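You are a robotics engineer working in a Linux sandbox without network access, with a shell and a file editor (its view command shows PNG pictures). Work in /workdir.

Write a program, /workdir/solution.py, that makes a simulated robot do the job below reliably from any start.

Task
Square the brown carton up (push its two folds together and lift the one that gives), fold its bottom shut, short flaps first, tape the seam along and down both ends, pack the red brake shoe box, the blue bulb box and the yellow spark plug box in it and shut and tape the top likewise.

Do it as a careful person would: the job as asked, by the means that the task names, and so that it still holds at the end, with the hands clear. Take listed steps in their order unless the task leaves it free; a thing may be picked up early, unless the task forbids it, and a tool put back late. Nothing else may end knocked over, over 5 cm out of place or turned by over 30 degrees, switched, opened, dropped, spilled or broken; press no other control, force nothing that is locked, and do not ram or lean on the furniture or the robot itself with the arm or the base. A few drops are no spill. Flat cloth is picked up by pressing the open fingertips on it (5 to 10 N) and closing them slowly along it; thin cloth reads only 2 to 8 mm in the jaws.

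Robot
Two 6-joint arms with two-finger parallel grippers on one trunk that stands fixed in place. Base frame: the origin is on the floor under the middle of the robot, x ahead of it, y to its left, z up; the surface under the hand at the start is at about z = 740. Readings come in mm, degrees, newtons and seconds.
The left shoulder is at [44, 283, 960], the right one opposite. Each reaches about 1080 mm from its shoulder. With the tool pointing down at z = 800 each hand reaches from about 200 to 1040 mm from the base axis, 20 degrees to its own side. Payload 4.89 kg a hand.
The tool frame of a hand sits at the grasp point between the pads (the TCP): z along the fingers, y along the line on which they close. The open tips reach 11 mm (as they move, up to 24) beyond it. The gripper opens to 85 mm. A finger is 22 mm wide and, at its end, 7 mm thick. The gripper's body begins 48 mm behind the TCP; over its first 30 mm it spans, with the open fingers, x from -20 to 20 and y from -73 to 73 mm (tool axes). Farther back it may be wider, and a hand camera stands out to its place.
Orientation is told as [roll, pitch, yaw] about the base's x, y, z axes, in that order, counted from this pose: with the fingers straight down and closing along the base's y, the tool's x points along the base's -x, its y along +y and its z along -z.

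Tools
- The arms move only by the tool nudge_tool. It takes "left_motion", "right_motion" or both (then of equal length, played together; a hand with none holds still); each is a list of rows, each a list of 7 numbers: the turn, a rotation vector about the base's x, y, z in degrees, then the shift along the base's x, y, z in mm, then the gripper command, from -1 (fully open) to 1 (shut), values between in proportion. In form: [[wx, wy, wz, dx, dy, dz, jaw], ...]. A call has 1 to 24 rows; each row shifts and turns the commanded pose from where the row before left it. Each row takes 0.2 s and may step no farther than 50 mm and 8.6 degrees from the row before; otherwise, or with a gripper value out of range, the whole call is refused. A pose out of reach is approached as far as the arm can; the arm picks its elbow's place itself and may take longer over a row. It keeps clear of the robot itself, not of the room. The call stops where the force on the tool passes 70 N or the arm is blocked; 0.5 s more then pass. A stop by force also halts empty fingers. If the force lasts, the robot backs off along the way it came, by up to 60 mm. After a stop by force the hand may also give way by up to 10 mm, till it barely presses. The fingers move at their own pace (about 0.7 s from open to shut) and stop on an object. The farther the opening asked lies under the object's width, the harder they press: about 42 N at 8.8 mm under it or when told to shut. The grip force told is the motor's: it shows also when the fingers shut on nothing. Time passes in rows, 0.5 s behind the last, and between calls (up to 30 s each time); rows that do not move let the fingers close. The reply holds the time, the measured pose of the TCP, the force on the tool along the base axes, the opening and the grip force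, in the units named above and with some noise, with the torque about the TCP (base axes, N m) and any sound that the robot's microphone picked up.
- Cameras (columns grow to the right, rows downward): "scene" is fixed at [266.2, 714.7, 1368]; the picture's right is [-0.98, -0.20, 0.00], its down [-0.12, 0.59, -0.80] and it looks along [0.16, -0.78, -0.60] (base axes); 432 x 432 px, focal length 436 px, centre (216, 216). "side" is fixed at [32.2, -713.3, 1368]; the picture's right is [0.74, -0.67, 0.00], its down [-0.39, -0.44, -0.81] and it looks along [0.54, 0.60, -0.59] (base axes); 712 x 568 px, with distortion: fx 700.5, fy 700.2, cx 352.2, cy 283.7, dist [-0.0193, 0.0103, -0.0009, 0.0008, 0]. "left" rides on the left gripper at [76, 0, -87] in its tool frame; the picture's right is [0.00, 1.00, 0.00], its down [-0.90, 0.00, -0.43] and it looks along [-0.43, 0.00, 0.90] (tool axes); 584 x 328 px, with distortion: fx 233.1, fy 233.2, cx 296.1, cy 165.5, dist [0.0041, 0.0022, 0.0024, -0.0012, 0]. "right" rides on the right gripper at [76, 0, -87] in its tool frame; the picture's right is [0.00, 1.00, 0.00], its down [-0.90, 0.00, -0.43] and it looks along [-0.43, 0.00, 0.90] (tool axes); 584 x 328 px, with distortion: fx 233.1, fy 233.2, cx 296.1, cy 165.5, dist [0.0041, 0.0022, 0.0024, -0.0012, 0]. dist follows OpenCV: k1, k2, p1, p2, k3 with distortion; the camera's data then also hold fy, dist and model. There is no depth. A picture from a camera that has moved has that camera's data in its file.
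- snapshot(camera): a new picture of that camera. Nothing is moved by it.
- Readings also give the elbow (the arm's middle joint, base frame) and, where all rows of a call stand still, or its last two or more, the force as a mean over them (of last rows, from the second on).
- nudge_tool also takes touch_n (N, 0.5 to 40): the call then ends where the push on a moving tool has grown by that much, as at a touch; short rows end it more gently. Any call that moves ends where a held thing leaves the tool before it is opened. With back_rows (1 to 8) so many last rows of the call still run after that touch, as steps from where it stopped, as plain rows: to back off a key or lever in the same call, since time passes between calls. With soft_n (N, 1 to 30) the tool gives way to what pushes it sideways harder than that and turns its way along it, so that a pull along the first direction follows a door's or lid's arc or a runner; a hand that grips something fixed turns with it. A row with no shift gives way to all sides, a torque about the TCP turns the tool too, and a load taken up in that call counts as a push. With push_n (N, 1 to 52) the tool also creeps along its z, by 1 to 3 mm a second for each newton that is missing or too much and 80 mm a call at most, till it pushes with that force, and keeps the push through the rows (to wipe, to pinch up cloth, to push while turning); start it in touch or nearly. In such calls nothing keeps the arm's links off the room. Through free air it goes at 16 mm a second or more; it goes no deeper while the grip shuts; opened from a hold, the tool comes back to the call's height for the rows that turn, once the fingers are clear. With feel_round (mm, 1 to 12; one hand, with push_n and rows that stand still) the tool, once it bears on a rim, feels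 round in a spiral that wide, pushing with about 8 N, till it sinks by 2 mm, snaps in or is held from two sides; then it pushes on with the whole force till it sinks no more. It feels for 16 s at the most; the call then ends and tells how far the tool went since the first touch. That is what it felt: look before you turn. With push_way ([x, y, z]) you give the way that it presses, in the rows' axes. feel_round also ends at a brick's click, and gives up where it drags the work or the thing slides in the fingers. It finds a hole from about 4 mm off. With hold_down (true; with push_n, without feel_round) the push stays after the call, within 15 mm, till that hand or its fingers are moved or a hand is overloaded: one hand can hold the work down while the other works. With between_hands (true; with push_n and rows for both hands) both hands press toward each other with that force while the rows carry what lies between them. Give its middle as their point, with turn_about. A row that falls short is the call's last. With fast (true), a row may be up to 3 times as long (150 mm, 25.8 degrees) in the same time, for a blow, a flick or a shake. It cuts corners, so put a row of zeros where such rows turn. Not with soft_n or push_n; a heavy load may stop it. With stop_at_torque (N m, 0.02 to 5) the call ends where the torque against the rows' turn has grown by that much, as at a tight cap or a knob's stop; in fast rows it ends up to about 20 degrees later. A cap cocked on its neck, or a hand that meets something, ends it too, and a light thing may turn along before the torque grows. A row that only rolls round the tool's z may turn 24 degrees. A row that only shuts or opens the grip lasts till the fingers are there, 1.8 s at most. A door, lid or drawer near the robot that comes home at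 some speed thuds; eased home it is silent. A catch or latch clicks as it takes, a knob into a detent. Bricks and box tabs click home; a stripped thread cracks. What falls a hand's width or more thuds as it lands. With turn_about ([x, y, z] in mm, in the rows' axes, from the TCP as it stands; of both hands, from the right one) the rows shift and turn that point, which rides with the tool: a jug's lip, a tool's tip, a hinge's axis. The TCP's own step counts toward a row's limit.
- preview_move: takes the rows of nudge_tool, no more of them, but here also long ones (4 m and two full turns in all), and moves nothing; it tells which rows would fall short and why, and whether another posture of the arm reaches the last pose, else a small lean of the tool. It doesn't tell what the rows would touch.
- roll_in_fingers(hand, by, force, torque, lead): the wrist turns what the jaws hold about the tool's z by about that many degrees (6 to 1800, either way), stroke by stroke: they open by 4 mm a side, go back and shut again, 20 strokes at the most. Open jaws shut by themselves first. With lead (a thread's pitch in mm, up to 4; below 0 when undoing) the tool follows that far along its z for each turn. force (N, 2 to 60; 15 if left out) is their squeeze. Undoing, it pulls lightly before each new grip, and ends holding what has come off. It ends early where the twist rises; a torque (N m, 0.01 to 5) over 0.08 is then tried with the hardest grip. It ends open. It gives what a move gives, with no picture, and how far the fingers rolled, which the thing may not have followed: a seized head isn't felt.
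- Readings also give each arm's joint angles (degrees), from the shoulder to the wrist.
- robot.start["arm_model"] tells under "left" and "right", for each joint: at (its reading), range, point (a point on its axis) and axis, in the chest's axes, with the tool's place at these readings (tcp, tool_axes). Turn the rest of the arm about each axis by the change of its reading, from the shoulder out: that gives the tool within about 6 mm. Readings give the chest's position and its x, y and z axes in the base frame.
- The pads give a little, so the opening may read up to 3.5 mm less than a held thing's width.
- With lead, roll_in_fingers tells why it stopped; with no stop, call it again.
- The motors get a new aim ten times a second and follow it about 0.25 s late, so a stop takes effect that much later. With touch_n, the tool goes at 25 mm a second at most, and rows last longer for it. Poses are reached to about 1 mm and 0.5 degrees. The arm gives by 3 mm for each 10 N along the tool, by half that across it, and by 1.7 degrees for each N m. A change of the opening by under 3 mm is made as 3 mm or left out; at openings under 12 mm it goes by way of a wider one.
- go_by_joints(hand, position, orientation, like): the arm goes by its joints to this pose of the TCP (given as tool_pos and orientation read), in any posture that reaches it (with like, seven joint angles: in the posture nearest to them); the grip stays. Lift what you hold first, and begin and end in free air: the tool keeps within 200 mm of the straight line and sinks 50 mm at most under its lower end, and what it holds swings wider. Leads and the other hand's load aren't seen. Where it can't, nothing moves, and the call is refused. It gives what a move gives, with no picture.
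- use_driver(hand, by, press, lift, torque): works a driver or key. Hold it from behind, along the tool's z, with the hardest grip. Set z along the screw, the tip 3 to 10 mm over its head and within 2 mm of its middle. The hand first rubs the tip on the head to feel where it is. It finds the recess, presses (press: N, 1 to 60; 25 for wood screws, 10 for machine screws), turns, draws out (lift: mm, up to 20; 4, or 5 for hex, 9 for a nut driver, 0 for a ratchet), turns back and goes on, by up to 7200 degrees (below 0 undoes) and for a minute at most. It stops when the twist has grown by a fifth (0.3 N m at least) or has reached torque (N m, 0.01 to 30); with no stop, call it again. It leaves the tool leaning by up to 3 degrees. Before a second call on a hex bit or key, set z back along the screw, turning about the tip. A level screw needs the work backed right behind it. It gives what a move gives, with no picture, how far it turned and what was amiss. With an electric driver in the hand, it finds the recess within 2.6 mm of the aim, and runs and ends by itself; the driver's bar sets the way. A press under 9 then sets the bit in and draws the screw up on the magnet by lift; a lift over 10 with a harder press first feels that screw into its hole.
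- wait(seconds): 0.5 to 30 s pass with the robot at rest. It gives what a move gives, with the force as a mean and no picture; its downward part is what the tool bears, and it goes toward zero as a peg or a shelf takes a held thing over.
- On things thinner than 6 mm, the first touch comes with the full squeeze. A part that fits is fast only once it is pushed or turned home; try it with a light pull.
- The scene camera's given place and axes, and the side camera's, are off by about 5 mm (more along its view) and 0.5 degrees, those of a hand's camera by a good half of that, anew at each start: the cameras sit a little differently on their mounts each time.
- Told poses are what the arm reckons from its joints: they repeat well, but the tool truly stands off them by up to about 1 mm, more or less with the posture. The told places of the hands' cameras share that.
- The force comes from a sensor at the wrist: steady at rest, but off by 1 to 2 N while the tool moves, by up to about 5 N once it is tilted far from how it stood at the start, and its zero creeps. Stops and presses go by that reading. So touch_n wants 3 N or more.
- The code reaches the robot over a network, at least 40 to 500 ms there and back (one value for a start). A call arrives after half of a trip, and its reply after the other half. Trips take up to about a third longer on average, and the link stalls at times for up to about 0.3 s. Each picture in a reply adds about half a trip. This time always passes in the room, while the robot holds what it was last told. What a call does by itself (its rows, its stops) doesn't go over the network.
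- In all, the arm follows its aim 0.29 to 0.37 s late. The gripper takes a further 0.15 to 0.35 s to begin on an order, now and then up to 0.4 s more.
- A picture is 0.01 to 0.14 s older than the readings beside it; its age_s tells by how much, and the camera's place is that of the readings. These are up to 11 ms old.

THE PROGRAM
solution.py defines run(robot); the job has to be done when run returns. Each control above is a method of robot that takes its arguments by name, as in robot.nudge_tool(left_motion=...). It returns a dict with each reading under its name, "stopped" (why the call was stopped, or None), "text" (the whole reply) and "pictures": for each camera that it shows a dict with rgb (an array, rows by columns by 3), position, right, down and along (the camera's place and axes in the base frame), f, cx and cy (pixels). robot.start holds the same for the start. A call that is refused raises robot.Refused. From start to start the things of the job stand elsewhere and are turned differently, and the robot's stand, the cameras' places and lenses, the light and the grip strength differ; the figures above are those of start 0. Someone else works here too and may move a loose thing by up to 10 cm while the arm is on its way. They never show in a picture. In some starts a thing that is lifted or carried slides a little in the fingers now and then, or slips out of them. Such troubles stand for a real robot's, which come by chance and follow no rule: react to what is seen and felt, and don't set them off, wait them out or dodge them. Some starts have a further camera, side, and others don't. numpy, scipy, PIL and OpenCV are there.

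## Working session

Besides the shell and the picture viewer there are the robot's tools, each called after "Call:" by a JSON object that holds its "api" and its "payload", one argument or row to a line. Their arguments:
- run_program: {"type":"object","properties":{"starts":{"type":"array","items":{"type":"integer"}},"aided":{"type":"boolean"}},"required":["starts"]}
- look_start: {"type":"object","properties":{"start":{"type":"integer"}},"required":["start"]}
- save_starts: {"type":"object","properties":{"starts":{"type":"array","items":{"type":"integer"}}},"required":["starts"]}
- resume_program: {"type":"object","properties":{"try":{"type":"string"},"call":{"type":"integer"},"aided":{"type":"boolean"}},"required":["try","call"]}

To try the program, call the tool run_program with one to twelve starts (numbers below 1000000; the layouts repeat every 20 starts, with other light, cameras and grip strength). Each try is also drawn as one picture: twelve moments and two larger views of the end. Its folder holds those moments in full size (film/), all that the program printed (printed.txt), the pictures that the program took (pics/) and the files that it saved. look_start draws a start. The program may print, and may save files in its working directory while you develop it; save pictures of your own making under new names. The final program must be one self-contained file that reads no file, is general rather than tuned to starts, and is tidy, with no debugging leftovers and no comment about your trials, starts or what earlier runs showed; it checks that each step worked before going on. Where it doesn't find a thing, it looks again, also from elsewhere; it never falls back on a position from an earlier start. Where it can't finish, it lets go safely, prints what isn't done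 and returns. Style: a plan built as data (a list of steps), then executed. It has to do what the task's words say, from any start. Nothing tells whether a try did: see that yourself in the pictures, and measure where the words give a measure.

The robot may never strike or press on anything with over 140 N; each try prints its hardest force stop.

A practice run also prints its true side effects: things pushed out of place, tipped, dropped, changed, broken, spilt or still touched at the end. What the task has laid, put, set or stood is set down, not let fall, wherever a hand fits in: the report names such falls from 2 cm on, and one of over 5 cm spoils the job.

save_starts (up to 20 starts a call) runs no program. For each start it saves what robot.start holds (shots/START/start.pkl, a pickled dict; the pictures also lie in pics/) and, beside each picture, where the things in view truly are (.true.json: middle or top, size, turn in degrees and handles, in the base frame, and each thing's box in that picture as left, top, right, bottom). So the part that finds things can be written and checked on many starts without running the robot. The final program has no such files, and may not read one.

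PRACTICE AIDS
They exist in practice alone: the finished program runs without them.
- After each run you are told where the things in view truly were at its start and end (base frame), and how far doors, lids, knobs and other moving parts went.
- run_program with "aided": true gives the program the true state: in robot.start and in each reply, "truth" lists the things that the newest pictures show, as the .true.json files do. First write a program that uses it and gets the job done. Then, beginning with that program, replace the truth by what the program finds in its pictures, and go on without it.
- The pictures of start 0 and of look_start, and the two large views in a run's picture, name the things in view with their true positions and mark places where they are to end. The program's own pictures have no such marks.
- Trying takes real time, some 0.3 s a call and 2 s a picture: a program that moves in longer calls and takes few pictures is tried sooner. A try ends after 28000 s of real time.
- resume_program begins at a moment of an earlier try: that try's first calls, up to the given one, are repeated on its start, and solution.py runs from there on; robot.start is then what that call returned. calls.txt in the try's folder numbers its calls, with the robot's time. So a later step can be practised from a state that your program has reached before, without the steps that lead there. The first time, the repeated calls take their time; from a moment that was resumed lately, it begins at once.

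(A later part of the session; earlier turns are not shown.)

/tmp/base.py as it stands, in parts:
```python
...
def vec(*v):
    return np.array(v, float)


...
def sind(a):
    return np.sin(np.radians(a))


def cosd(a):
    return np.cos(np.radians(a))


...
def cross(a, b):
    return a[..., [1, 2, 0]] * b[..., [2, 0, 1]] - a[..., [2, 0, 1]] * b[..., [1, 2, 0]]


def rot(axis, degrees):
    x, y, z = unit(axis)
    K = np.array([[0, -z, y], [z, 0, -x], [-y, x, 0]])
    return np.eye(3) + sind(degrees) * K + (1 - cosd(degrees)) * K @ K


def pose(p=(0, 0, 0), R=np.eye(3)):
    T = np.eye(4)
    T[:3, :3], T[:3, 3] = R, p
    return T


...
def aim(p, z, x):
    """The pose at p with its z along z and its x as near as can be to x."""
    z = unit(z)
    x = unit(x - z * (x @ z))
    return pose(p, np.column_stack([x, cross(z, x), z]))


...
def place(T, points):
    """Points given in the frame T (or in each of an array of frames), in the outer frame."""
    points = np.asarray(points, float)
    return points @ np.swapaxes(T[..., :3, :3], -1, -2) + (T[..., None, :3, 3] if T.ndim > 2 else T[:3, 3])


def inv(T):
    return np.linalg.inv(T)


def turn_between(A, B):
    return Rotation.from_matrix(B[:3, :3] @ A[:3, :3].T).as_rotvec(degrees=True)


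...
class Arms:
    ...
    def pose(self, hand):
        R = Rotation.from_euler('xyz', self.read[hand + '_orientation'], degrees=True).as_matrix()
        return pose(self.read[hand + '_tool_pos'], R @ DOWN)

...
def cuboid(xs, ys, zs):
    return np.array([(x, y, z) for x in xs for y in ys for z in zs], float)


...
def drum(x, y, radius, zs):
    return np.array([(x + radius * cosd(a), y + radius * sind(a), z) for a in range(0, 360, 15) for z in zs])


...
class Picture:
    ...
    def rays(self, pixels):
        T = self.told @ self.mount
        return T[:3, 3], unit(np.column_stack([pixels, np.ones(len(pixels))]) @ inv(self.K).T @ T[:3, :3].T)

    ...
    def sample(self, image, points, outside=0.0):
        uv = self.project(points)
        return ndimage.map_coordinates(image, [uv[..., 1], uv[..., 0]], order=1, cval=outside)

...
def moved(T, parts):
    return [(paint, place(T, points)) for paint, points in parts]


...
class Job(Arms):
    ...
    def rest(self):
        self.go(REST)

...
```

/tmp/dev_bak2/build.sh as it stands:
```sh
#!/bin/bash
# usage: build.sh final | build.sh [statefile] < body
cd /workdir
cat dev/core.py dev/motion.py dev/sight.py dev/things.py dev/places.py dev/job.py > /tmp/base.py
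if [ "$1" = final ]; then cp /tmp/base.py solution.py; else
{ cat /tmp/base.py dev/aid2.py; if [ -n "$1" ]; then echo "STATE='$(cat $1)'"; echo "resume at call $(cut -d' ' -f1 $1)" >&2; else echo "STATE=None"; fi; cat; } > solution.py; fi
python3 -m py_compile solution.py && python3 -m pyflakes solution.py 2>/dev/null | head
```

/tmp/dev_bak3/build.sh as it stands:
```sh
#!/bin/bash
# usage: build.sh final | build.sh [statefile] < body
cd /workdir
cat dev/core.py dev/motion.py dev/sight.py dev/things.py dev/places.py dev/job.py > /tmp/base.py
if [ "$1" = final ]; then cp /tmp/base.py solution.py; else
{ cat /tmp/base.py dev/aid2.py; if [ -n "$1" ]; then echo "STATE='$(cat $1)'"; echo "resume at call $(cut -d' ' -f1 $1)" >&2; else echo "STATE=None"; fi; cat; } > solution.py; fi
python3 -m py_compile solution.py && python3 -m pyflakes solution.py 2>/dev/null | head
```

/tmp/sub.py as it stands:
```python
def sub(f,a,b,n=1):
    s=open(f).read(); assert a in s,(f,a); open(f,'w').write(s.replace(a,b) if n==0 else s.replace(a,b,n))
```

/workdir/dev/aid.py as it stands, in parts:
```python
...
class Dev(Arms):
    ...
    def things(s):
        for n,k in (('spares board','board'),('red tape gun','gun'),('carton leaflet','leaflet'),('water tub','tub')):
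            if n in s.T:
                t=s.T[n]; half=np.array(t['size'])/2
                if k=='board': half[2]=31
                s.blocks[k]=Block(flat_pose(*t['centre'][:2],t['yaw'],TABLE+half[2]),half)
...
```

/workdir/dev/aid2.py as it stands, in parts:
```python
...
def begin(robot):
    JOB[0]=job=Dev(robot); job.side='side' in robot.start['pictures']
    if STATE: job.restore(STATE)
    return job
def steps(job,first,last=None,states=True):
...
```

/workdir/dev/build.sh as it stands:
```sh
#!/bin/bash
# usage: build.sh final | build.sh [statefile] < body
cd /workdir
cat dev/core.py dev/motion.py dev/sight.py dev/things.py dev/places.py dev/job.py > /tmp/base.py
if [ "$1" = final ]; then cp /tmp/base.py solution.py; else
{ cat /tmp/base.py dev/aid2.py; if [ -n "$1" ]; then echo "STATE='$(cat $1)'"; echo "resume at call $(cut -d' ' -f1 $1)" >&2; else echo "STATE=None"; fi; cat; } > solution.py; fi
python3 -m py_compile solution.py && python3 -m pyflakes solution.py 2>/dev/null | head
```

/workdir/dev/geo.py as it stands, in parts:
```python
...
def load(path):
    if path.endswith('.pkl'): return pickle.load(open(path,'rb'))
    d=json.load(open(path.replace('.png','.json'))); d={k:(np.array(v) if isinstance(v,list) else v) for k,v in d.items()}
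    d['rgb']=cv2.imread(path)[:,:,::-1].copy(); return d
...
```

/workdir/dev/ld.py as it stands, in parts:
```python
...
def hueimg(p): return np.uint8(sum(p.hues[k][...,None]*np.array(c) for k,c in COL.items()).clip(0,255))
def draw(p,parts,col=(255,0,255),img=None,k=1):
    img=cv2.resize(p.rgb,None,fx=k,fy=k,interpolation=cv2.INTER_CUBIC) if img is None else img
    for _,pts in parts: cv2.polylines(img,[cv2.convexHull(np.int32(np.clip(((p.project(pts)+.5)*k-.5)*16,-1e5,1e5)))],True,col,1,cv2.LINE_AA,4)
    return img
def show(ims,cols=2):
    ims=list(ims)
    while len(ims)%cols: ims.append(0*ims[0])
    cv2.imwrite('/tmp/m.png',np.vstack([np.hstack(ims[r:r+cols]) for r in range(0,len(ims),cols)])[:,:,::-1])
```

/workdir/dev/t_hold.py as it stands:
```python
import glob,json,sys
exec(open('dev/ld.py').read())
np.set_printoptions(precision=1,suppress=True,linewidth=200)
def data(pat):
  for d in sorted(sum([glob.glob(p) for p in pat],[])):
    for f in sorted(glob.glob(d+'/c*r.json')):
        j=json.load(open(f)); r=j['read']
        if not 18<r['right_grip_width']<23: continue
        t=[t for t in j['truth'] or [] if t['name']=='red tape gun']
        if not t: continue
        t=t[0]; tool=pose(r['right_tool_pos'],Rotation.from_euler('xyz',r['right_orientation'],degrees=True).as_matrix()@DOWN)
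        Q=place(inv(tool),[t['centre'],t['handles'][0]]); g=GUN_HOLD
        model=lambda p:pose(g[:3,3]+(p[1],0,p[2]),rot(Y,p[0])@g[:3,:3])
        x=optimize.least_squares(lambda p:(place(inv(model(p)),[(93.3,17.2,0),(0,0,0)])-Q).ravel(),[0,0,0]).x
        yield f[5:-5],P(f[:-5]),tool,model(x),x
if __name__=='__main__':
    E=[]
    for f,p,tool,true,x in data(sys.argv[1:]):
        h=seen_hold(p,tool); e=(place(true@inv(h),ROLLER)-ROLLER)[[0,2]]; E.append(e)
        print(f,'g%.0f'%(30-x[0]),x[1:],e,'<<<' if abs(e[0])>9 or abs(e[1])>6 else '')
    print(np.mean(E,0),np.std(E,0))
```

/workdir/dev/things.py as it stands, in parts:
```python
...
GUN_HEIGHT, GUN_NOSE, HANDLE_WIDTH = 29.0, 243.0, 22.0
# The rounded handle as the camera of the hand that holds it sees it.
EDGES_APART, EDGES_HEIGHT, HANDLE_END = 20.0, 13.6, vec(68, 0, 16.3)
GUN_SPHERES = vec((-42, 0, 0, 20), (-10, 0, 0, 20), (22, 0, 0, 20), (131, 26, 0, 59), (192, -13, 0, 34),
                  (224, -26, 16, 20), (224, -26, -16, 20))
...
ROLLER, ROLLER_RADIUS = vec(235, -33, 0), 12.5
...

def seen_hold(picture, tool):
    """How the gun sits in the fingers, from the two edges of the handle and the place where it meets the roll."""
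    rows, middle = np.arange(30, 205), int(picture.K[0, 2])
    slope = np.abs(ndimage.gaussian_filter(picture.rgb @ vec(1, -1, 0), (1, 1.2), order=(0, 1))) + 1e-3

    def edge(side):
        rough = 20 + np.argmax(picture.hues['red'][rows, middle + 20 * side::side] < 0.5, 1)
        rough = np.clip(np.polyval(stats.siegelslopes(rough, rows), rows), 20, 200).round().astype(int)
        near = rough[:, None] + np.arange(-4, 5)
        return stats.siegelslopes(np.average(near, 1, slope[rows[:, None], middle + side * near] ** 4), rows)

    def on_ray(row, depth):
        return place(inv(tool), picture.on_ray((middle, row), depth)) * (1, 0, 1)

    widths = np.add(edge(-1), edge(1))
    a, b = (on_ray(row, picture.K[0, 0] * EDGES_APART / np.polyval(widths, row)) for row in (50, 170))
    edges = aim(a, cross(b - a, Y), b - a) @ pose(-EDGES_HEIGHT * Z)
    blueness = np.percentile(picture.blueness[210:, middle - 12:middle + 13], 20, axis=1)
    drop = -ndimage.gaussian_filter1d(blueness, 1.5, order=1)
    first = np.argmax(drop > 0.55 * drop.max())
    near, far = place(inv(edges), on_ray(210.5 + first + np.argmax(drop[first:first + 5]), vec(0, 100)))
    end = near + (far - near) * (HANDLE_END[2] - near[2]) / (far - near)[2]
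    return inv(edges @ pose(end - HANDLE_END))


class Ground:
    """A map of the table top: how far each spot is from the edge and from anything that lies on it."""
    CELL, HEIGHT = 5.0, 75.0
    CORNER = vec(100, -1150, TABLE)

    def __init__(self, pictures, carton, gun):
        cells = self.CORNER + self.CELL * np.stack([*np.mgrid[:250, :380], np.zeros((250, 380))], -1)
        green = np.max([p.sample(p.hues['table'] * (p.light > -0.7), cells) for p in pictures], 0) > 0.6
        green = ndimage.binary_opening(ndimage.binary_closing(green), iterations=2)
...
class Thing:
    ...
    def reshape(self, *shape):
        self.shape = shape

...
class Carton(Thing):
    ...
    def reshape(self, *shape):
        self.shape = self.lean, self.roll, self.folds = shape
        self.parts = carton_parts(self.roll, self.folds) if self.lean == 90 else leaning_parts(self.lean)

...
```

View /tmp/m.png

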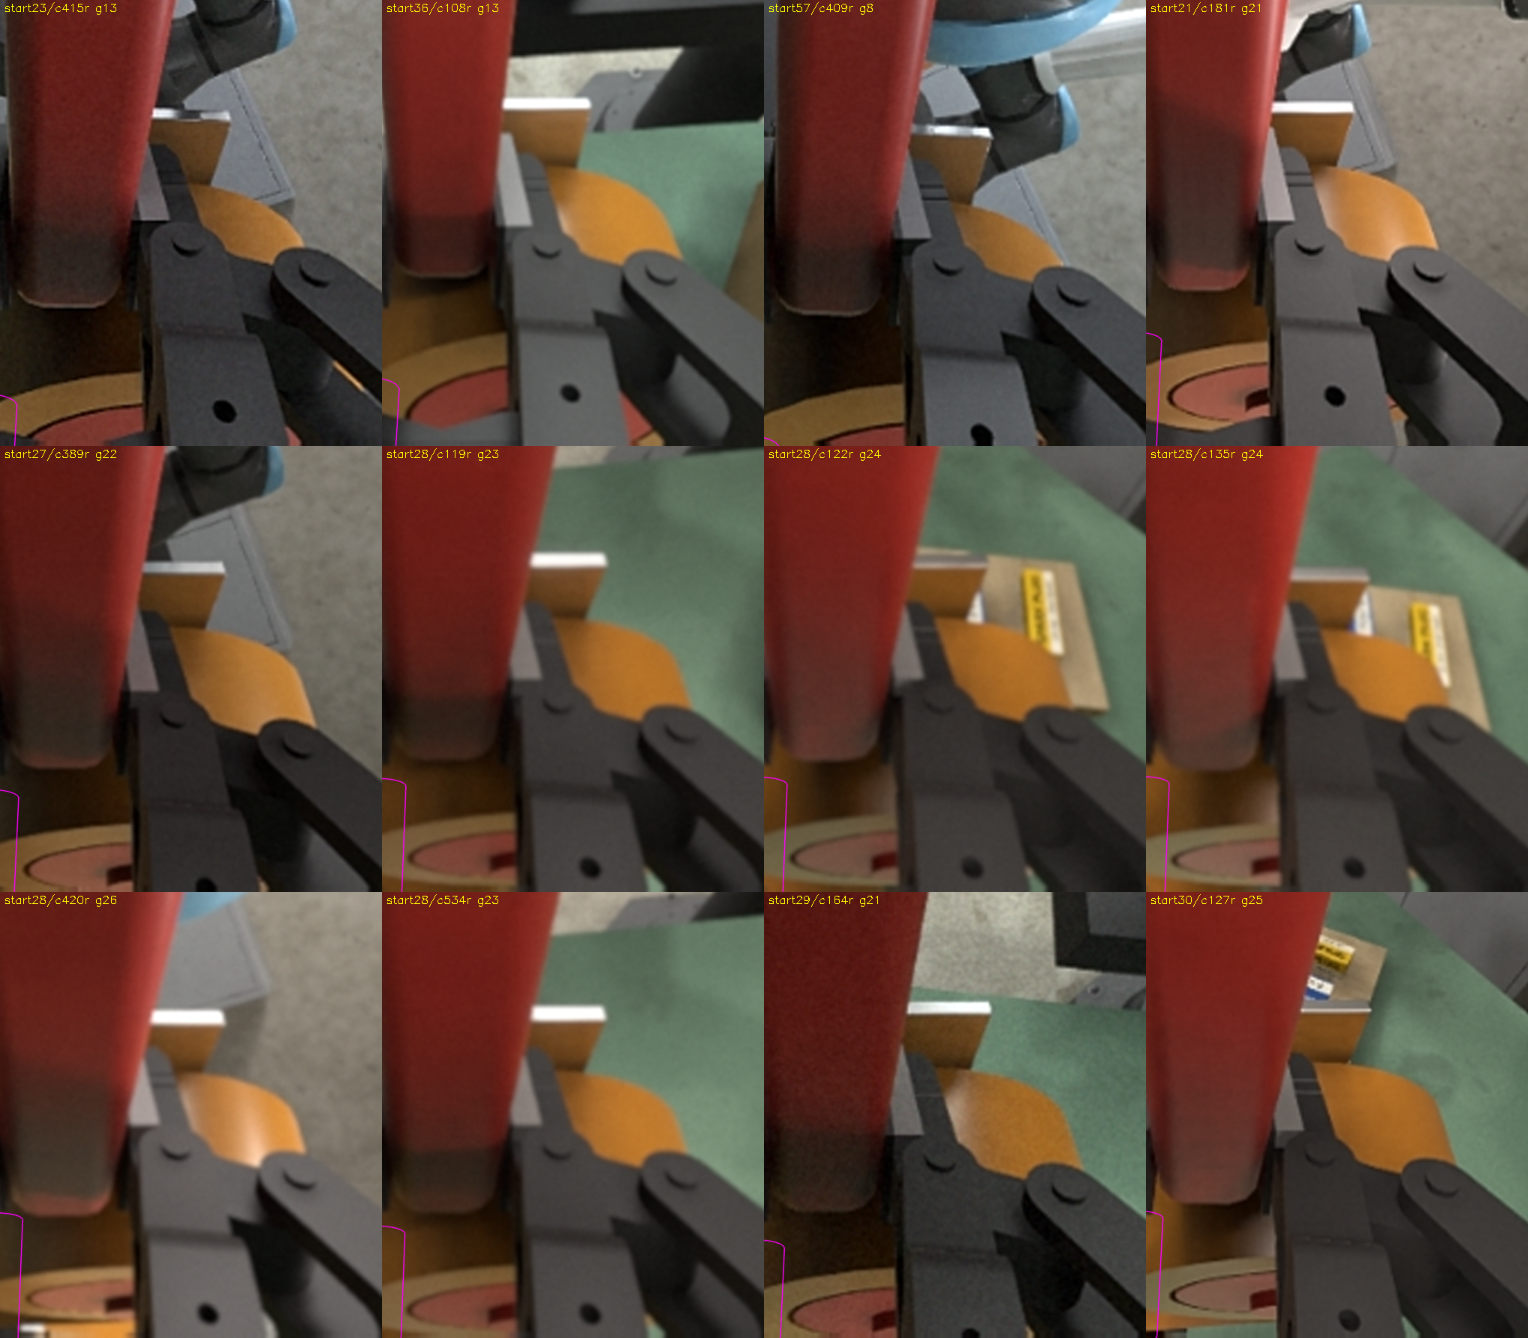

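```bash
cd /workdir; export OMP_NUM_THREADS=1; cat > /tmp/a.py <<'E'
exec(open('dev/t_hold.py').read().split("if __name__")[0])
D=list(data(['runs/049*','runs/050*','runs/052*'])); pickle.dump(D,open('/tmp/holds.pkl','wb'))
pts={'052_start28/c119r':[(223,108),(223,121),(205,172)],'050_start36/c108r':[(208,98),(208,109),(194,163)],'052_start21/c181r':[(206,102),(206,113),(191,163)],'052_start29/c164r':[(226,110),(226,120),(211,175)],'050_start57/c409r':[(226,128),(226,138),(209,198)]}
ims=[]
for f,p,tool,true,x in D:
    if f in pts:
        G=tool@inv(true); eye,r=p.rays(np.array(pts[f])/2.25+(270,130)); e=place(inv(G),eye); r=r@G[:3,:3]
        print(f,e,[e+q*(z-e[2])/q[2] for q,z in zip(r,(-29,-25,-25))])
        k=3; im=draw(p,moved(G,[('r',drum(130.5,26,53,(-24,24)))]),k=k); h=cv2.resize(hueimg(p),None,fx=k,fy=k); h[cv2.resize(p.clear,None,fx=k,fy=k)<.5]//=3
        ims+=[a[130*k:328*k,240*k:440*k] for a in (im,h)]
show(ims[:6],3+1-2); im=cv2.imread('/tmp/m.png'); cv2.imwrite('/tmp/m.png',cv2.resize(im,None,fx=.7,fy=.7))
E
python3 /tmp/a.py
```

```text
050_start36/c108r [-39.2  -0.3  80.8] [array([ 54.5,  40.9, -29. ]), array([ 55. ,  40.1, -25. ]), array([ 76.2,  39.7, -25. ])]
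050_start57/c409r [-30.2   0.2  76.9] [array([ 56.4,  43.1, -29. ]), array([ 56.4,  42. , -25. ]), array([ 77.9,  41.1, -25. ])]
052_start21/c181r [-52.6   0.3  62.6] [array([ 53.5,  40.7, -29. ]), array([ 53.3,  39.9, -25. ]), array([ 76.3,  40.3, -25. ])]
052_start28/c119r [-49.6  -3.5  50.9] [array([ 52.3,  37.6, -29. ]), array([ 52.3,  36.8, -25. ]), array([ 75.7,  37.4, -25. ])]
052_start29/c164r [-45.5   0.1  53.6] [array([ 53.2,  40.6, -29. ]), array([ 52.1,  39.5, -25. ]), array([ 75.8,  40.8, -25. ])]
```

View /tmp/m.png

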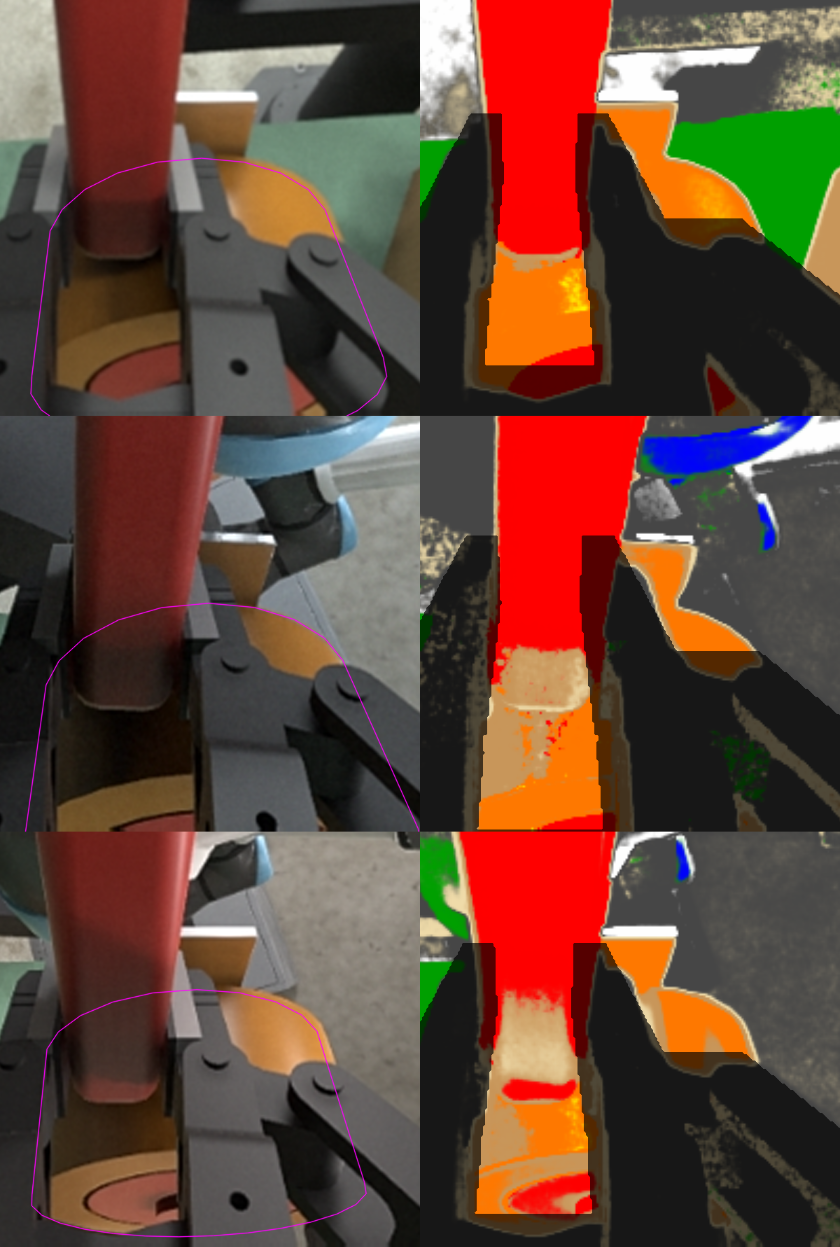

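```bash
cd /workdir; export OMP_NUM_THREADS=1; cat > /tmp/a.py <<'E'
exec(open('dev/t_hold.py').read().split("if __name__")[0])
D=pickle.load(open('/tmp/holds.pkl','rb'))
def edges_of(picture,tool,r0=30,ra=50,APART=20.0):
    rows, middle = np.arange(r0, 205), int(picture.K[0, 2])
    slope = np.abs(ndimage.gaussian_filter(picture.rgb @ vec(1, -1, 0), (1, 1.2), order=(0, 1))) + 1e-3
    def edge(side):
        rough = 20 + np.argmax(picture.hues['red'][rows, middle + 20 * side::side] < 0.5, 1)
        rough = np.clip(np.polyval(stats.siegelslopes(rough, rows), rows), 20, 200).round().astype(int)
        near = rough[:, None] + np.arange(-4, 5)
        return stats.siegelslopes(np.average(near, 1, slope[rows[:, None], middle + side * near] ** 4), rows)
    def on_ray(row, depth):
        return place(inv(tool), picture.on_ray((middle, row), depth)) * (1, 0, 1)
    widths = np.add(edge(-1), edge(1))
    return [on_ray(row, picture.K[0, 0] * APART / np.polyval(widths, row)) for row in (ra, 170)]
R=[]
for f,p,tool,true,x in D:
    if x[0]<-5: continue
    a,b=edges_of(p,tool); A,B=place(true,[a,b]); G=tool@inv(true)
    drop=-ndimage.gaussian_filter(p.blueness,1.0,order=(1,0))
    def best(curve,d):
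        s=np.arange(-6,6.1,.25); v=[p.sample(drop,place(G,curve+k*d)).mean() for k in s]; return s[np.argmax(v)],max(v)
    arc=np.array([(130.5-55*cosd(t),26+55*sind(t),-24) for t in range(25,50,4)])
    r=[30-x[0],A[2],B[2],*best(cuboid((53,),np.arange(27,36,2),(-25,)),X),*best(arc,Z),*best(cuboid((68,),np.arange(-6,7,2),(16,)),Z)]
    R.append(r)
R=np.array(R); np.set_printoptions(precision=2)
for lo,hi in((0,11),(11,18),(18,30)):
    k=(R[:,0]>=lo)&(R[:,0]<hi); print(lo,k.sum()); print(np.percentile(R[k],[0,10,50,90,100],axis=0))
E
python3 /tmp/a.py
```

```text
0 25
[[ 6.84 11.85 12.88  0.25  0.02 -4.25  0.04 -1.    0.04]
 [ 7.35 14.56 13.92  0.6   0.03 -2.8   0.07 -0.75  0.05]
 [ 8.77 15.64 15.35  1.25  0.13 -0.5   0.12  0.25  0.07]
 [10.83 16.65 16.2   3.    0.16  1.95  0.13  2.4   0.17]
 [10.95 18.06 17.41  4.5   0.18  4.5   0.14  3.75  0.19]]
11 28
[[11.5  13.35 12.89  1.25  0.03 -1.5   0.05 -1.    0.04]
 [11.65 13.72 14.08  1.68  0.08 -0.07  0.11 -0.5   0.05]
 [13.73 15.9  15.21  2.38  0.14  1.25  0.12  0.75  0.1 ]
 [16.51 16.45 16.03  3.33  0.19  2.33  0.13  3.23  0.15]
 [16.8  16.79 16.95  4.25  0.22  2.75  0.14  4.    0.17]]
18 61
[[19.83  9.   11.56 -0.5   0.04 -1.25  0.05 -1.5   0.03]
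 [21.26 12.36 12.06  0.25  0.07 -0.5   0.09 -1.25  0.09]
 [23.46 13.86 13.62  1.75  0.16  0.5   0.13 -0.25  0.15]
 [25.97 15.35 15.08  3.75  0.2   2.    0.15  1.25  0.19]
 [29.7  16.24 16.03  5.5   0.23  3.    0.17  2.5   0.21]]
```

```bash
cd /workdir; export OMP_NUM_THREADS=1; cat > /tmp/ed.py <<'E'
exec(open('/tmp/sub.py').read())
T='dev/things.py'
s=open(T).read(); a=s.index('def seen_hold('); b=s.index('class Ground:')
s=s[:a]+'''def seen_hold(picture, tool):
    """How the gun sits in the fingers. The handle's width tells how near it is to the camera and roughly where it
    points; the edges that cross the picture farther off tell the rest."""
    rows, middle = np.arange(40, 205), int(picture.K[0, 2])
    slope = np.abs(ndimage.gaussian_filter(picture.rgb @ vec(1, -1, 0), (1, 1.2), order=(0, 1))) + 1e-3

    def edge(side):
        rough = 20 + np.argmax(picture.hues['red'][rows, middle + 20 * side::side] < 0.5, 1)
        rough = np.clip(np.polyval(stats.siegelslopes(rough, rows), rows), 20, 200).round().astype(int)
        near = rough[:, None] + np.arange(-4, 5)
        return stats.siegelslopes(np.average(near, 1, slope[rows[:, None], middle + side * near] ** 4), rows)

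    widths = np.add(edge(-1), edge(1))
    near, far = (place(inv(tool), picture.on_ray((middle, row), picture.K[0, 0] * SIDES_APART / np.polyval(widths, row)))
                 * (1, 0, 1) for row in (55, 170))
    sides = aim(near, cross(far - near, Y), far - near)
    turns, slides = np.arange(-5, 5, 0.15), np.arange(0, 65, 0.7)
    guns = (np.array([sides @ pose(R=rot(Y, a)) for a in turns])[:, None]
            @ np.array([pose((x, 0, -SIDES_HEIGHT)) for x in slides]))
    to_orange = np.clip(-ndimage.gaussian_filter(picture.blueness, 1.2, order=(1, 0)), 0, 0.12)
    score = sum(picture.sample(to_orange, place(tool @ guns, points)).mean(-1) for points in CROSSING_EDGES)
    return inv(guns.reshape(-1, 4, 4)[np.argmax(score - 0.002 * turns[:, None] ** 2)])


'''+s[b:]
open(T,'w').write(s)
sub(T,'''# The rounded handle as the camera of the hand that holds it sees it.
EDGES_APART, EDGES_HEIGHT, HANDLE_END = 20.0, 13.6, vec(68, 0, 16.3)
''','''# What the camera of the hand that holds it sees: the sides of the handle; the edges of the plate, roll and handle.
SIDES_APART, SIDES_HEIGHT = 22.4, 10.0
CROSSING_EDGES = [cuboid((54.8,), range(27, 36, 2), (-25,)), drum(130.5, 26, 55, (-23.5,))[9:11],
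                  cuboid((68,), range(-6, 7, 2), (16,))]
''')
E
python3 /tmp/ed.py; dev/build.sh final; cat > /tmp/a.py <<'E'
exec(open('dev/t_hold.py').read().split("if __name__")[0])
D=pickle.load(open('/tmp/holds.pkl','rb')); E=[]
for f,p,tool,true,x in D:
    h=seen_hold(p,tool); e=(place(true@inv(h),ROLLER)-ROLLER)[[0,2]]
    if x[0]>-5: E.append([30-x[0],*e,(h-true)[2,3],turn_between(true,h)[1]])
    if abs(e[0])>6 or abs(e[1])>4.5: print(f,'g%.0f'%(30-x[0]),x[1:],e)
R=np.array(E)
for lo,hi in((0,11),(11,18),(18,30)):
    k=(R[:,0]>=lo)&(R[:,0]<hi); print(lo,k.sum()); print(np.percentile(R[k],[0,10,50,90,100],axis=0))
E
python3 /tmp/a.py
```

```text
049_start36/c109r g45 [-7.4 -4.1] [-239.5  224.6]
049_start36/c113r g46 [-10.9  -3. ] [-279.7  223.1]
049_start57/c112r g12 [3.6 0.1] [-1.4  6.7]
050_start23/c123r g14 [ 2.8 -1.6] [-3.   7.2]
050_start23/c354r g14 [ 2.  -0.2] [-0.1  5.6]
050_start23/c373r g14 [ 1.9 -0.3] [-3.8  8.8]
050_start23/c400r g14 [ 0.8 -0.3] [-1.9  6.3]
050_start31/c119r g9 [2.8 0.2] [ 3.5 -8.5]
050_start31/c139r g17 [-3.1  1. ] [-2.7  5.7]
050_start31/c367r g8 [ 3.8 -0.8] [  4.2 -10.8]
050_start31/c383r g8 [3.8 0.8] [-1.8  7.6]
050_start31/c411r g7 [ 3.7 -0.5] [-1.5  5.2]
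050_start36/c166r g12 [0.9 4. ] [1.2 4.6]
050_start36/c269r g20 [ 0.9 -0.6] [-1.5  4.8]
050_start57/c108r g9 [ 3.4 -0.2] [ 3.3 -8.7]
050_start57/c113r g9 [3.2 0.4] [-1.4  4.6]
050_start57/c127r g9 [ 3.1 -0.2] [-3.   6.6]
050_start57/c349r g8 [3.8 0.5] [  3.7 -12. ]
050_start57/c368r g9 [3.4 0.6] [-2.   4.7]
052_start21/c181r g21 [-5.9  4.2] [-5.6 17.8]
052_start36/c109r g11 [2.1 5.2] [  5.8 -15.3]
052_start36/c114r g12 [2.1 5.2] [-0.3  4.9]
0 25
[[  6.8  -3.  -15.3  -1.5  -3. ]
 [  7.3  -1.7  -9.9  -0.7  -1.7]
 [  8.8   0.4   0.8   0.3   0.5]
 [ 10.8   3.7   5.    4.7   1.5]
 [ 11.    5.8   7.6   5.7   2. ]]
11 28
[[11.5 -3.8 -2.4 -2.5 -0.4]
 [11.7 -2.2 -0.8 -1.5  0. ]
 [13.7  0.9  2.7 -0.1  0.8]
 [16.5  1.9  6.4  1.3  1.6]
 [16.8  2.9  8.8  2.3  2.1]]
18 61
[[19.8 -5.6 -4.1 -2.7 -0.9]
 [21.3 -0.1 -3.3 -1.4 -0.5]
 [23.5  1.4 -1.4  1.  -0. ]
 [26.   2.8  2.7  2.   0.8]
 [29.7  3.3 17.8  2.4  5.6]]
```

```bash
cd /workdir; export OMP_NUM_THREADS=1; cat > /tmp/a.py <<'E'
exec(open('dev/t_hold.py').read().split("if __name__")[0])
D=pickle.load(open('/tmp/holds.pkl','rb')); E=[]; last=None
for f,p,tool,true,x in D:
    c=inv(tool)@p.told; h=seen_hold(p,tool); e=(place(true@inv(h),ROLLER)-ROLLER)[[0,2]]
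    if f[4:11] in('start31','start57','start21','start23') and f[:3]>='050': print(f,c[:3,3],'%.1f'%np.degrees(np.arctan2(c[0,2],c[2,2])),p.mount[:3,3],turn_between(np.eye(4),p.mount),'f %.0f'%p.K[0,0],x,e)
E
python3 /tmp/a.py
```

```text
050_start23/c105r [ 76.6  -0.5 -87.6] -25.5 [-2.3  2.4  3.3] [ 0.1 -0.  -0.2] f 233 [16.7  2.9 -1.5] [-0.4  4.1]
050_start23/c109r [ 76.8  -0.5 -87.3] -25.5 [-2.3  2.4  3.3] [ 0.1 -0.  -0.2] f 233 [16.7  2.9 -1.2] [ 0.7 -0.1]
050_start23/c123r [ 76.7  -0.2 -87.4] -25.4 [-2.3  2.4  3.3] [ 0.1 -0.  -0.2] f 233 [16.   2.8 -1.6] [-3.   7.2]
050_start23/c148r [ 76.8   0.2 -87.4] -25.4 [-2.3  2.4  3.3] [ 0.1 -0.  -0.2] f 233 [15.8  1.8 -1.3] [-0.7  3.7]
050_start23/c160r [ 76.6   0.4 -87.4] -25.5 [-2.3  2.4  3.3] [ 0.1 -0.  -0.2] f 233 [16.3  1.7 -1.4] [ 2.1 -1.6]
050_start23/c166r [ 76.7  -0.6 -87.3] -25.5 [-2.3  2.4  3.3] [ 0.1 -0.  -0.2] f 233 [14.8  1.2 -1.7] [0.4 1.7]
050_start23/c354r [ 76.4  -0.5 -87.5] -25.5 [-2.3  2.4  3.3] [ 0.1 -0.  -0.2] f 233 [16.3  2.  -0.2] [-0.1  5.6]
050_start23/c359r [ 76.6  -0.1 -87.3] -25.5 [-2.3  2.4  3.3] [ 0.1 -0.  -0.2] f 233 [16.5  2.3 -0. ] [0.6 2.5]
050_start23/c373r [ 76.9  -0.2 -87.3] -25.5 [-2.3  2.4  3.3] [ 0.1 -0.  -0.2] f 233 [15.9  1.9 -0.3] [-3.8  8.8]
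050_start23/c400r [ 76.9  -0.  -87.2] -25.4 [-2.3  2.4  3.3] [ 0.1 -0.  -0.2] f 233 [16.   0.8 -0.3] [-1.9  6.3]
050_start23/c415r [ 76.6   0.3 -87.2] -25.5 [-2.3  2.4  3.3] [ 0.1 -0.  -0.2] f 233 [16.6  0.2 -0.6] [1.3 0.5]
050_start23/c420r [ 76.8  -0.5 -87.2] -25.5 [-2.3  2.4  3.3] [ 0.1 -0.  -0.2] f 233 [16.3  0.2 -0.4] [0.9 0.2]
050_start31/c119r [ 77.2  -0.2 -86.5] -25.5 [-0.2 -2.3  7.8] [-0.2 -0.3  0.2] f 233 [20.6  2.8  0.2] [ 3.5 -8.5]
050_start31/c125r [ 76.4  -0.1 -86.6] -25.4 [-0.2 -2.3  7.8] [-0.2 -0.3  0.2] f 233 [13.2 -3.2  0.9] [1.2 2.2]
050_start31/c139r [ 76.9   0.  -86.5] -25.5 [-0.2 -2.3  7.8] [-0.2 -0.3  0.2] f 233 [13.3 -3.1  1. ] [-2.7  5.7]
050_start31/c164r [ 77.   -0.2 -86.4] -25.5 [-0.2 -2.3  7.8] [-0.2 -0.3  0.2] f 233 [13.4 -2.7  0. ] [1.1 0.6]
050_start31/c176r [ 76.8   0.2 -86.3] -25.5 [-0.2 -2.3  7.8] [-0.2 -0.3  0.2] f 233 [13.7 -3.2 -0.4] [ 2.9 -2. ]
050_start31/c181r [ 77.1   0.1 -86.5] -25.5 [-0.2 -2.3  7.8] [-0.2 -0.3  0.2] f 233 [13.5 -3.5 -0.2] [ 2.1 -2.4]
050_start31/c367r [ 77.  -0. -87.] -25.5 [-0.2 -2.3  7.8] [-0.2 -0.3  0.2] f 233 [22.4  3.8 -0.8] [  4.2 -10.8]
050_start31/c372r [ 76.9  -0.2 -86.3] -25.5 [-0.2 -2.3  7.8] [-0.2 -0.3  0.2] f 233 [22.6  3.6  0.6] [0.4 0.8]
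050_start31/c383r [ 76.6  -0.1 -86.1] -25.5 [-0.2 -2.3  7.8] [-0.2 -0.3  0.2] f 233 [22.4  3.8  0.8] [-1.8  7.6]
050_start31/c411r [ 76.9   0.2 -86.4] -25.5 [-0.2 -2.3  7.8] [-0.2 -0.3  0.2] f 233 [22.8  3.7 -0.5] [-1.5  5.2]
050_start31/c422r [ 77.2   0.3 -86. ] -25.5 [-0.2 -2.3  7.8] [-0.2 -0.3  0.2] f 233 [22.7  3.6 -0.4] [-0.6  1.3]
050_start31/c427r [ 77.1   0.1 -86.5] -25.4 [-0.2 -2.3  7.8] [-0.2 -0.3  0.2] f 233 [23.2  3.4 -0.9] [ 0.4 -3.7]
050_start57/c108r [ 76.8  -0.4 -86.5] -25.5 [-0.1 -1.8  0.8] [-0.1 -0.3  0.1] f 233 [21.3  3.4 -0.2] [ 3.3 -8.7]
050_start57/c113r [ 76.8  -0.2 -86.3] -25.5 [-0.1 -1.8  0.8] [-0.1 -0.3  0.1] f 233 [21.2  3.2  0.4] [-1.4  4.6]
050_start57/c127r [ 76.6   0.2 -86.3] -25.4 [-0.1 -1.8  0.8] [-0.1 -0.3  0.1] f 233 [20.7  3.1 -0.2] [-3.   6.6]
050_start57/c153r [ 76.7   0.2 -86. ] -25.5 [-0.1 -1.8  0.8] [-0.1 -0.3  0.1] f 233 [21.8  2.3  0.8] [-0.6  2.5]
050_start57/c173r [ 76.9  -0.1 -86.5] -25.5 [-0.1 -1.8  0.8] [-0.1 -0.3  0.1] f 233 [18.  -0.2  0.7] [-1.2  3.9]
050_start57/c349r [ 76.5   0.2 -86.5] -25.4 [-0.1 -1.8  0.8] [-0.1 -0.3  0.1] f 233 [21.8  3.8  0.5] [  3.7 -12. ]
050_start57/c354r [ 77.   -0.1 -86.5] -25.5 [-0.1 -1.8  0.8] [-0.1 -0.3  0.1] f 233 [21.6  4.6  0.3] [-0.7  3.6]
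050_start57/c368r [ 76.8  -0.1 -86.3] -25.5 [-0.1 -1.8  0.8] [-0.1 -0.3  0.1] f 233 [20.8  3.4  0.6] [-2.   4.7]
050_start57/c394r [ 77.3   0.1 -86.2] -25.5 [-0.1 -1.8  0.8] [-0.1 -0.3  0.1] f 233 [21.1  3.   0.3] [-1.4  2.9]
050_start57/c409r [ 76.6   0.3 -86.4] -25.5 [-0.1 -1.8  0.8] [-0.1 -0.3  0.1] f 233 [21.8  2.1  0.1] [2.  0.5]
050_start57/c414r [ 77.1   0.3 -86.5] -25.5 [-0.1 -1.8  0.8] [-0.1 -0.3  0.1] f 233 [20.7  1.5 -0.2] [-0.2  0.5]
052_start21/c138r [ 76.5   0.3 -87.5] -25.5 [-0.4 -0.5 -1.4] [-0.1  0.2  0. ] f 233 [ 9.1 -0.5  5. ] [-1.1  3.5]
052_start21/c142r [ 77.2   0.6 -86.7] -25.4 [-0.4 -0.5 -1.4] [-0.1  0.2  0. ] f 233 [ 8.7 -0.2  6.2] [-0.1  1.9]
052_start21/c154r [ 76.6   0.6 -87. ] -25.5 [-0.4 -0.5 -1.4] [-0.1  0.2  0. ] f 233 [ 9.8 -3.7  4.4] [-1.5  1.4]
052_start21/c181r [ 76.2   0.7 -87. ] -25.5 [-0.4 -0.5 -1.4] [-0.1  0.2  0. ] f 233 [ 8.9 -5.9  4.2] [-5.6 17.8]
052_start21/c199r [ 76.4   0.4 -87.4] -25.4 [-0.4 -0.5 -1.4] [-0.1  0.2  0. ] f 233 [ 8.5 -5.4  4.9] [-0.9  3.9]
```

```bash
cd /workdir; export OMP_NUM_THREADS=1; python3 dev/dry.py 0 1 2 3 4 5 6 7 8 9 > /tmp/o1 2>&1 & python3 dev/dry.py 10 11 12 13 14 15 16 17 18 19 > /tmp/o2 2>&1; wait; cat /tmp/o1 /tmp/o2 | cut -c1-420
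```

```text
0 (421, -119, -63) (430, -194, -125) c4 r1773 36s  [(2,-90,45,31),(6,0,-30,56),(6,-90,45,27),(6,-90,45,34)]
1 (530, -269, -90) (429, -281, -126) c6 r1841 33s 1:{l.ground:-2,r.joints3:0} [(2,-90,30,30),(2,0,-30,50),(6,0,-30,67),(6,-90,45,43),(6,-90,45,17),(6,0,-15,23)]
2 (611, -278, -67) (584, -93, -160) c5 r1929 65s 12:{r.upperarm:-3} [(2,-90,45,19),(2,0,30,61),(6,-90,45,18),(6,-90,45,21),(6,0,15,23)]
3 (549, -311, -83) (429, -245, -126) c6 r1838 33s 6:{r.ground:4} [(2,-90,15,32),(2,0,-30,42),(6,0,-30,54),(6,-90,45,47),(6,-90,30,21),(6,0,-15,23)]
4 (487, -276, -90) (419, -252, -125) c5 r1770 24s 1:{l.ground:-8} [(2,-90,45,15),(6,0,-30,52),(6,0,0,96),(6,-90,45,19),(6,-90,45,16)]
5 (560, -258, -90) (455, -184, -125) c4 r1780 33s 1:{l.ground:-1} [(2,-90,45,26),(6,0,-15,64),(6,-90,45,58),(6,-90,45,34)]
6 (505, -251, -80) (413, -248, -125) c4 r1751 29s  [(2,-90,45,27),(6,0,-30,44),(6,-90,30,58),(6,-90,45,27)]
7 (585, -174, -83) (442, -76, -125) c4 r1760 32s  [(2,-90,45,29),(6,0,-15,78),(6,-90,45,57),(6,-90,45,25)]
8 (564, -258, -87) (468, -262, -126) c6 r1873 24s  [(2,-90,45,39),(2,0,-15,66),(6,0,0,45),(6,-90,45,63),(6,-90,45,34),(6,0,-15,34)]
9 (523, -319, -87) (413, -266, -125) c4 r1756 23s 1:{l.ground:1,r.ground:4,r.leaflet:2} [(2,-90,45,16),(6,0,-30,51),(6,-90,30,23),(6,-90,45,24)]
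10 (498, -287, -90) (403, -244, -122) c4 r1764 29s 1:{l.ground:-3} [(2,-90,45,25),(6,0,-30,48),(6,-90,45,21),(6,-90,45,26)]
11 (494, -258, -90) (428, -236, -126) c5 r1808 27s 1:{l.ground:-3,r.joints3:4} [(2,-90,15,39),(2,0,-30,38),(6,90,-45,9),(6,90,-75,14),(6,0,-15,23)]
12 (528, -211, -87) (468, -208, -126) c5 r1854 35s  [(2,-90,45,44),(2,0,-15,63),(6,90,-45,20),(6,90,-75,33),(6,0,-30,39)]
13 (487, -215, -80) (394, -174, -118) c4 r1762 30s  [(2,-90,45,42),(6,0,-30,47),(6,-90,45,51),(6,-90,45,34)]
14 (540, -240, -93) (464, -227, -126) c5 r1833 36s 1:{r.ground:2,r.tapegun:1} [(2,-90,45,48),(2,0,-15,56),(6,90,-45,14),(6,90,-75,29),(6,0,-15,33)]
15 (528, -319, -90) (463, -258, -122) c6 r1855 29s 1:{r.ground:2,r.tapegun:4} [(2,-90,30,33),(2,0,0,45),(6,0,0,58),(6,-90,45,48),(6,-90,45,15),(6,0,0,23)]
16 (405, -97, -57) (433, -190, -125) c4 r1803 33s  [(2,-90,45,20),(6,90,-45,20),(6,90,-60,28),(6,0,-30,27)]
17 (498, -216, -83) (394, -192, -118) c4 r1754 29s  [(2,-90,45,42),(6,0,-30,48),(6,-90,45,59),(6,-90,45,18)]
18 (533, -283, -87) (450, -204, -126) c4 r1783 30s 1:{l.ground:4} [(2,-90,45,14),(6,0,-15,51),(6,-90,45,61),(6,-90,45,27)]
19 (528, -240, -87) (464, -232, -126) c6 r1864 34s 1:{l.ground:-3} [(2,-90,45,48),(2,0,-15,57),(6,0,-15,67),(6,-90,45,51),(6,-90,45,23),(6,0,-15,31)]
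```

```bash
cd /workdir; dev/build.sh <<'E'
def run(robot): steps(begin(robot),0,6)
E
```

```text
(no output)
```

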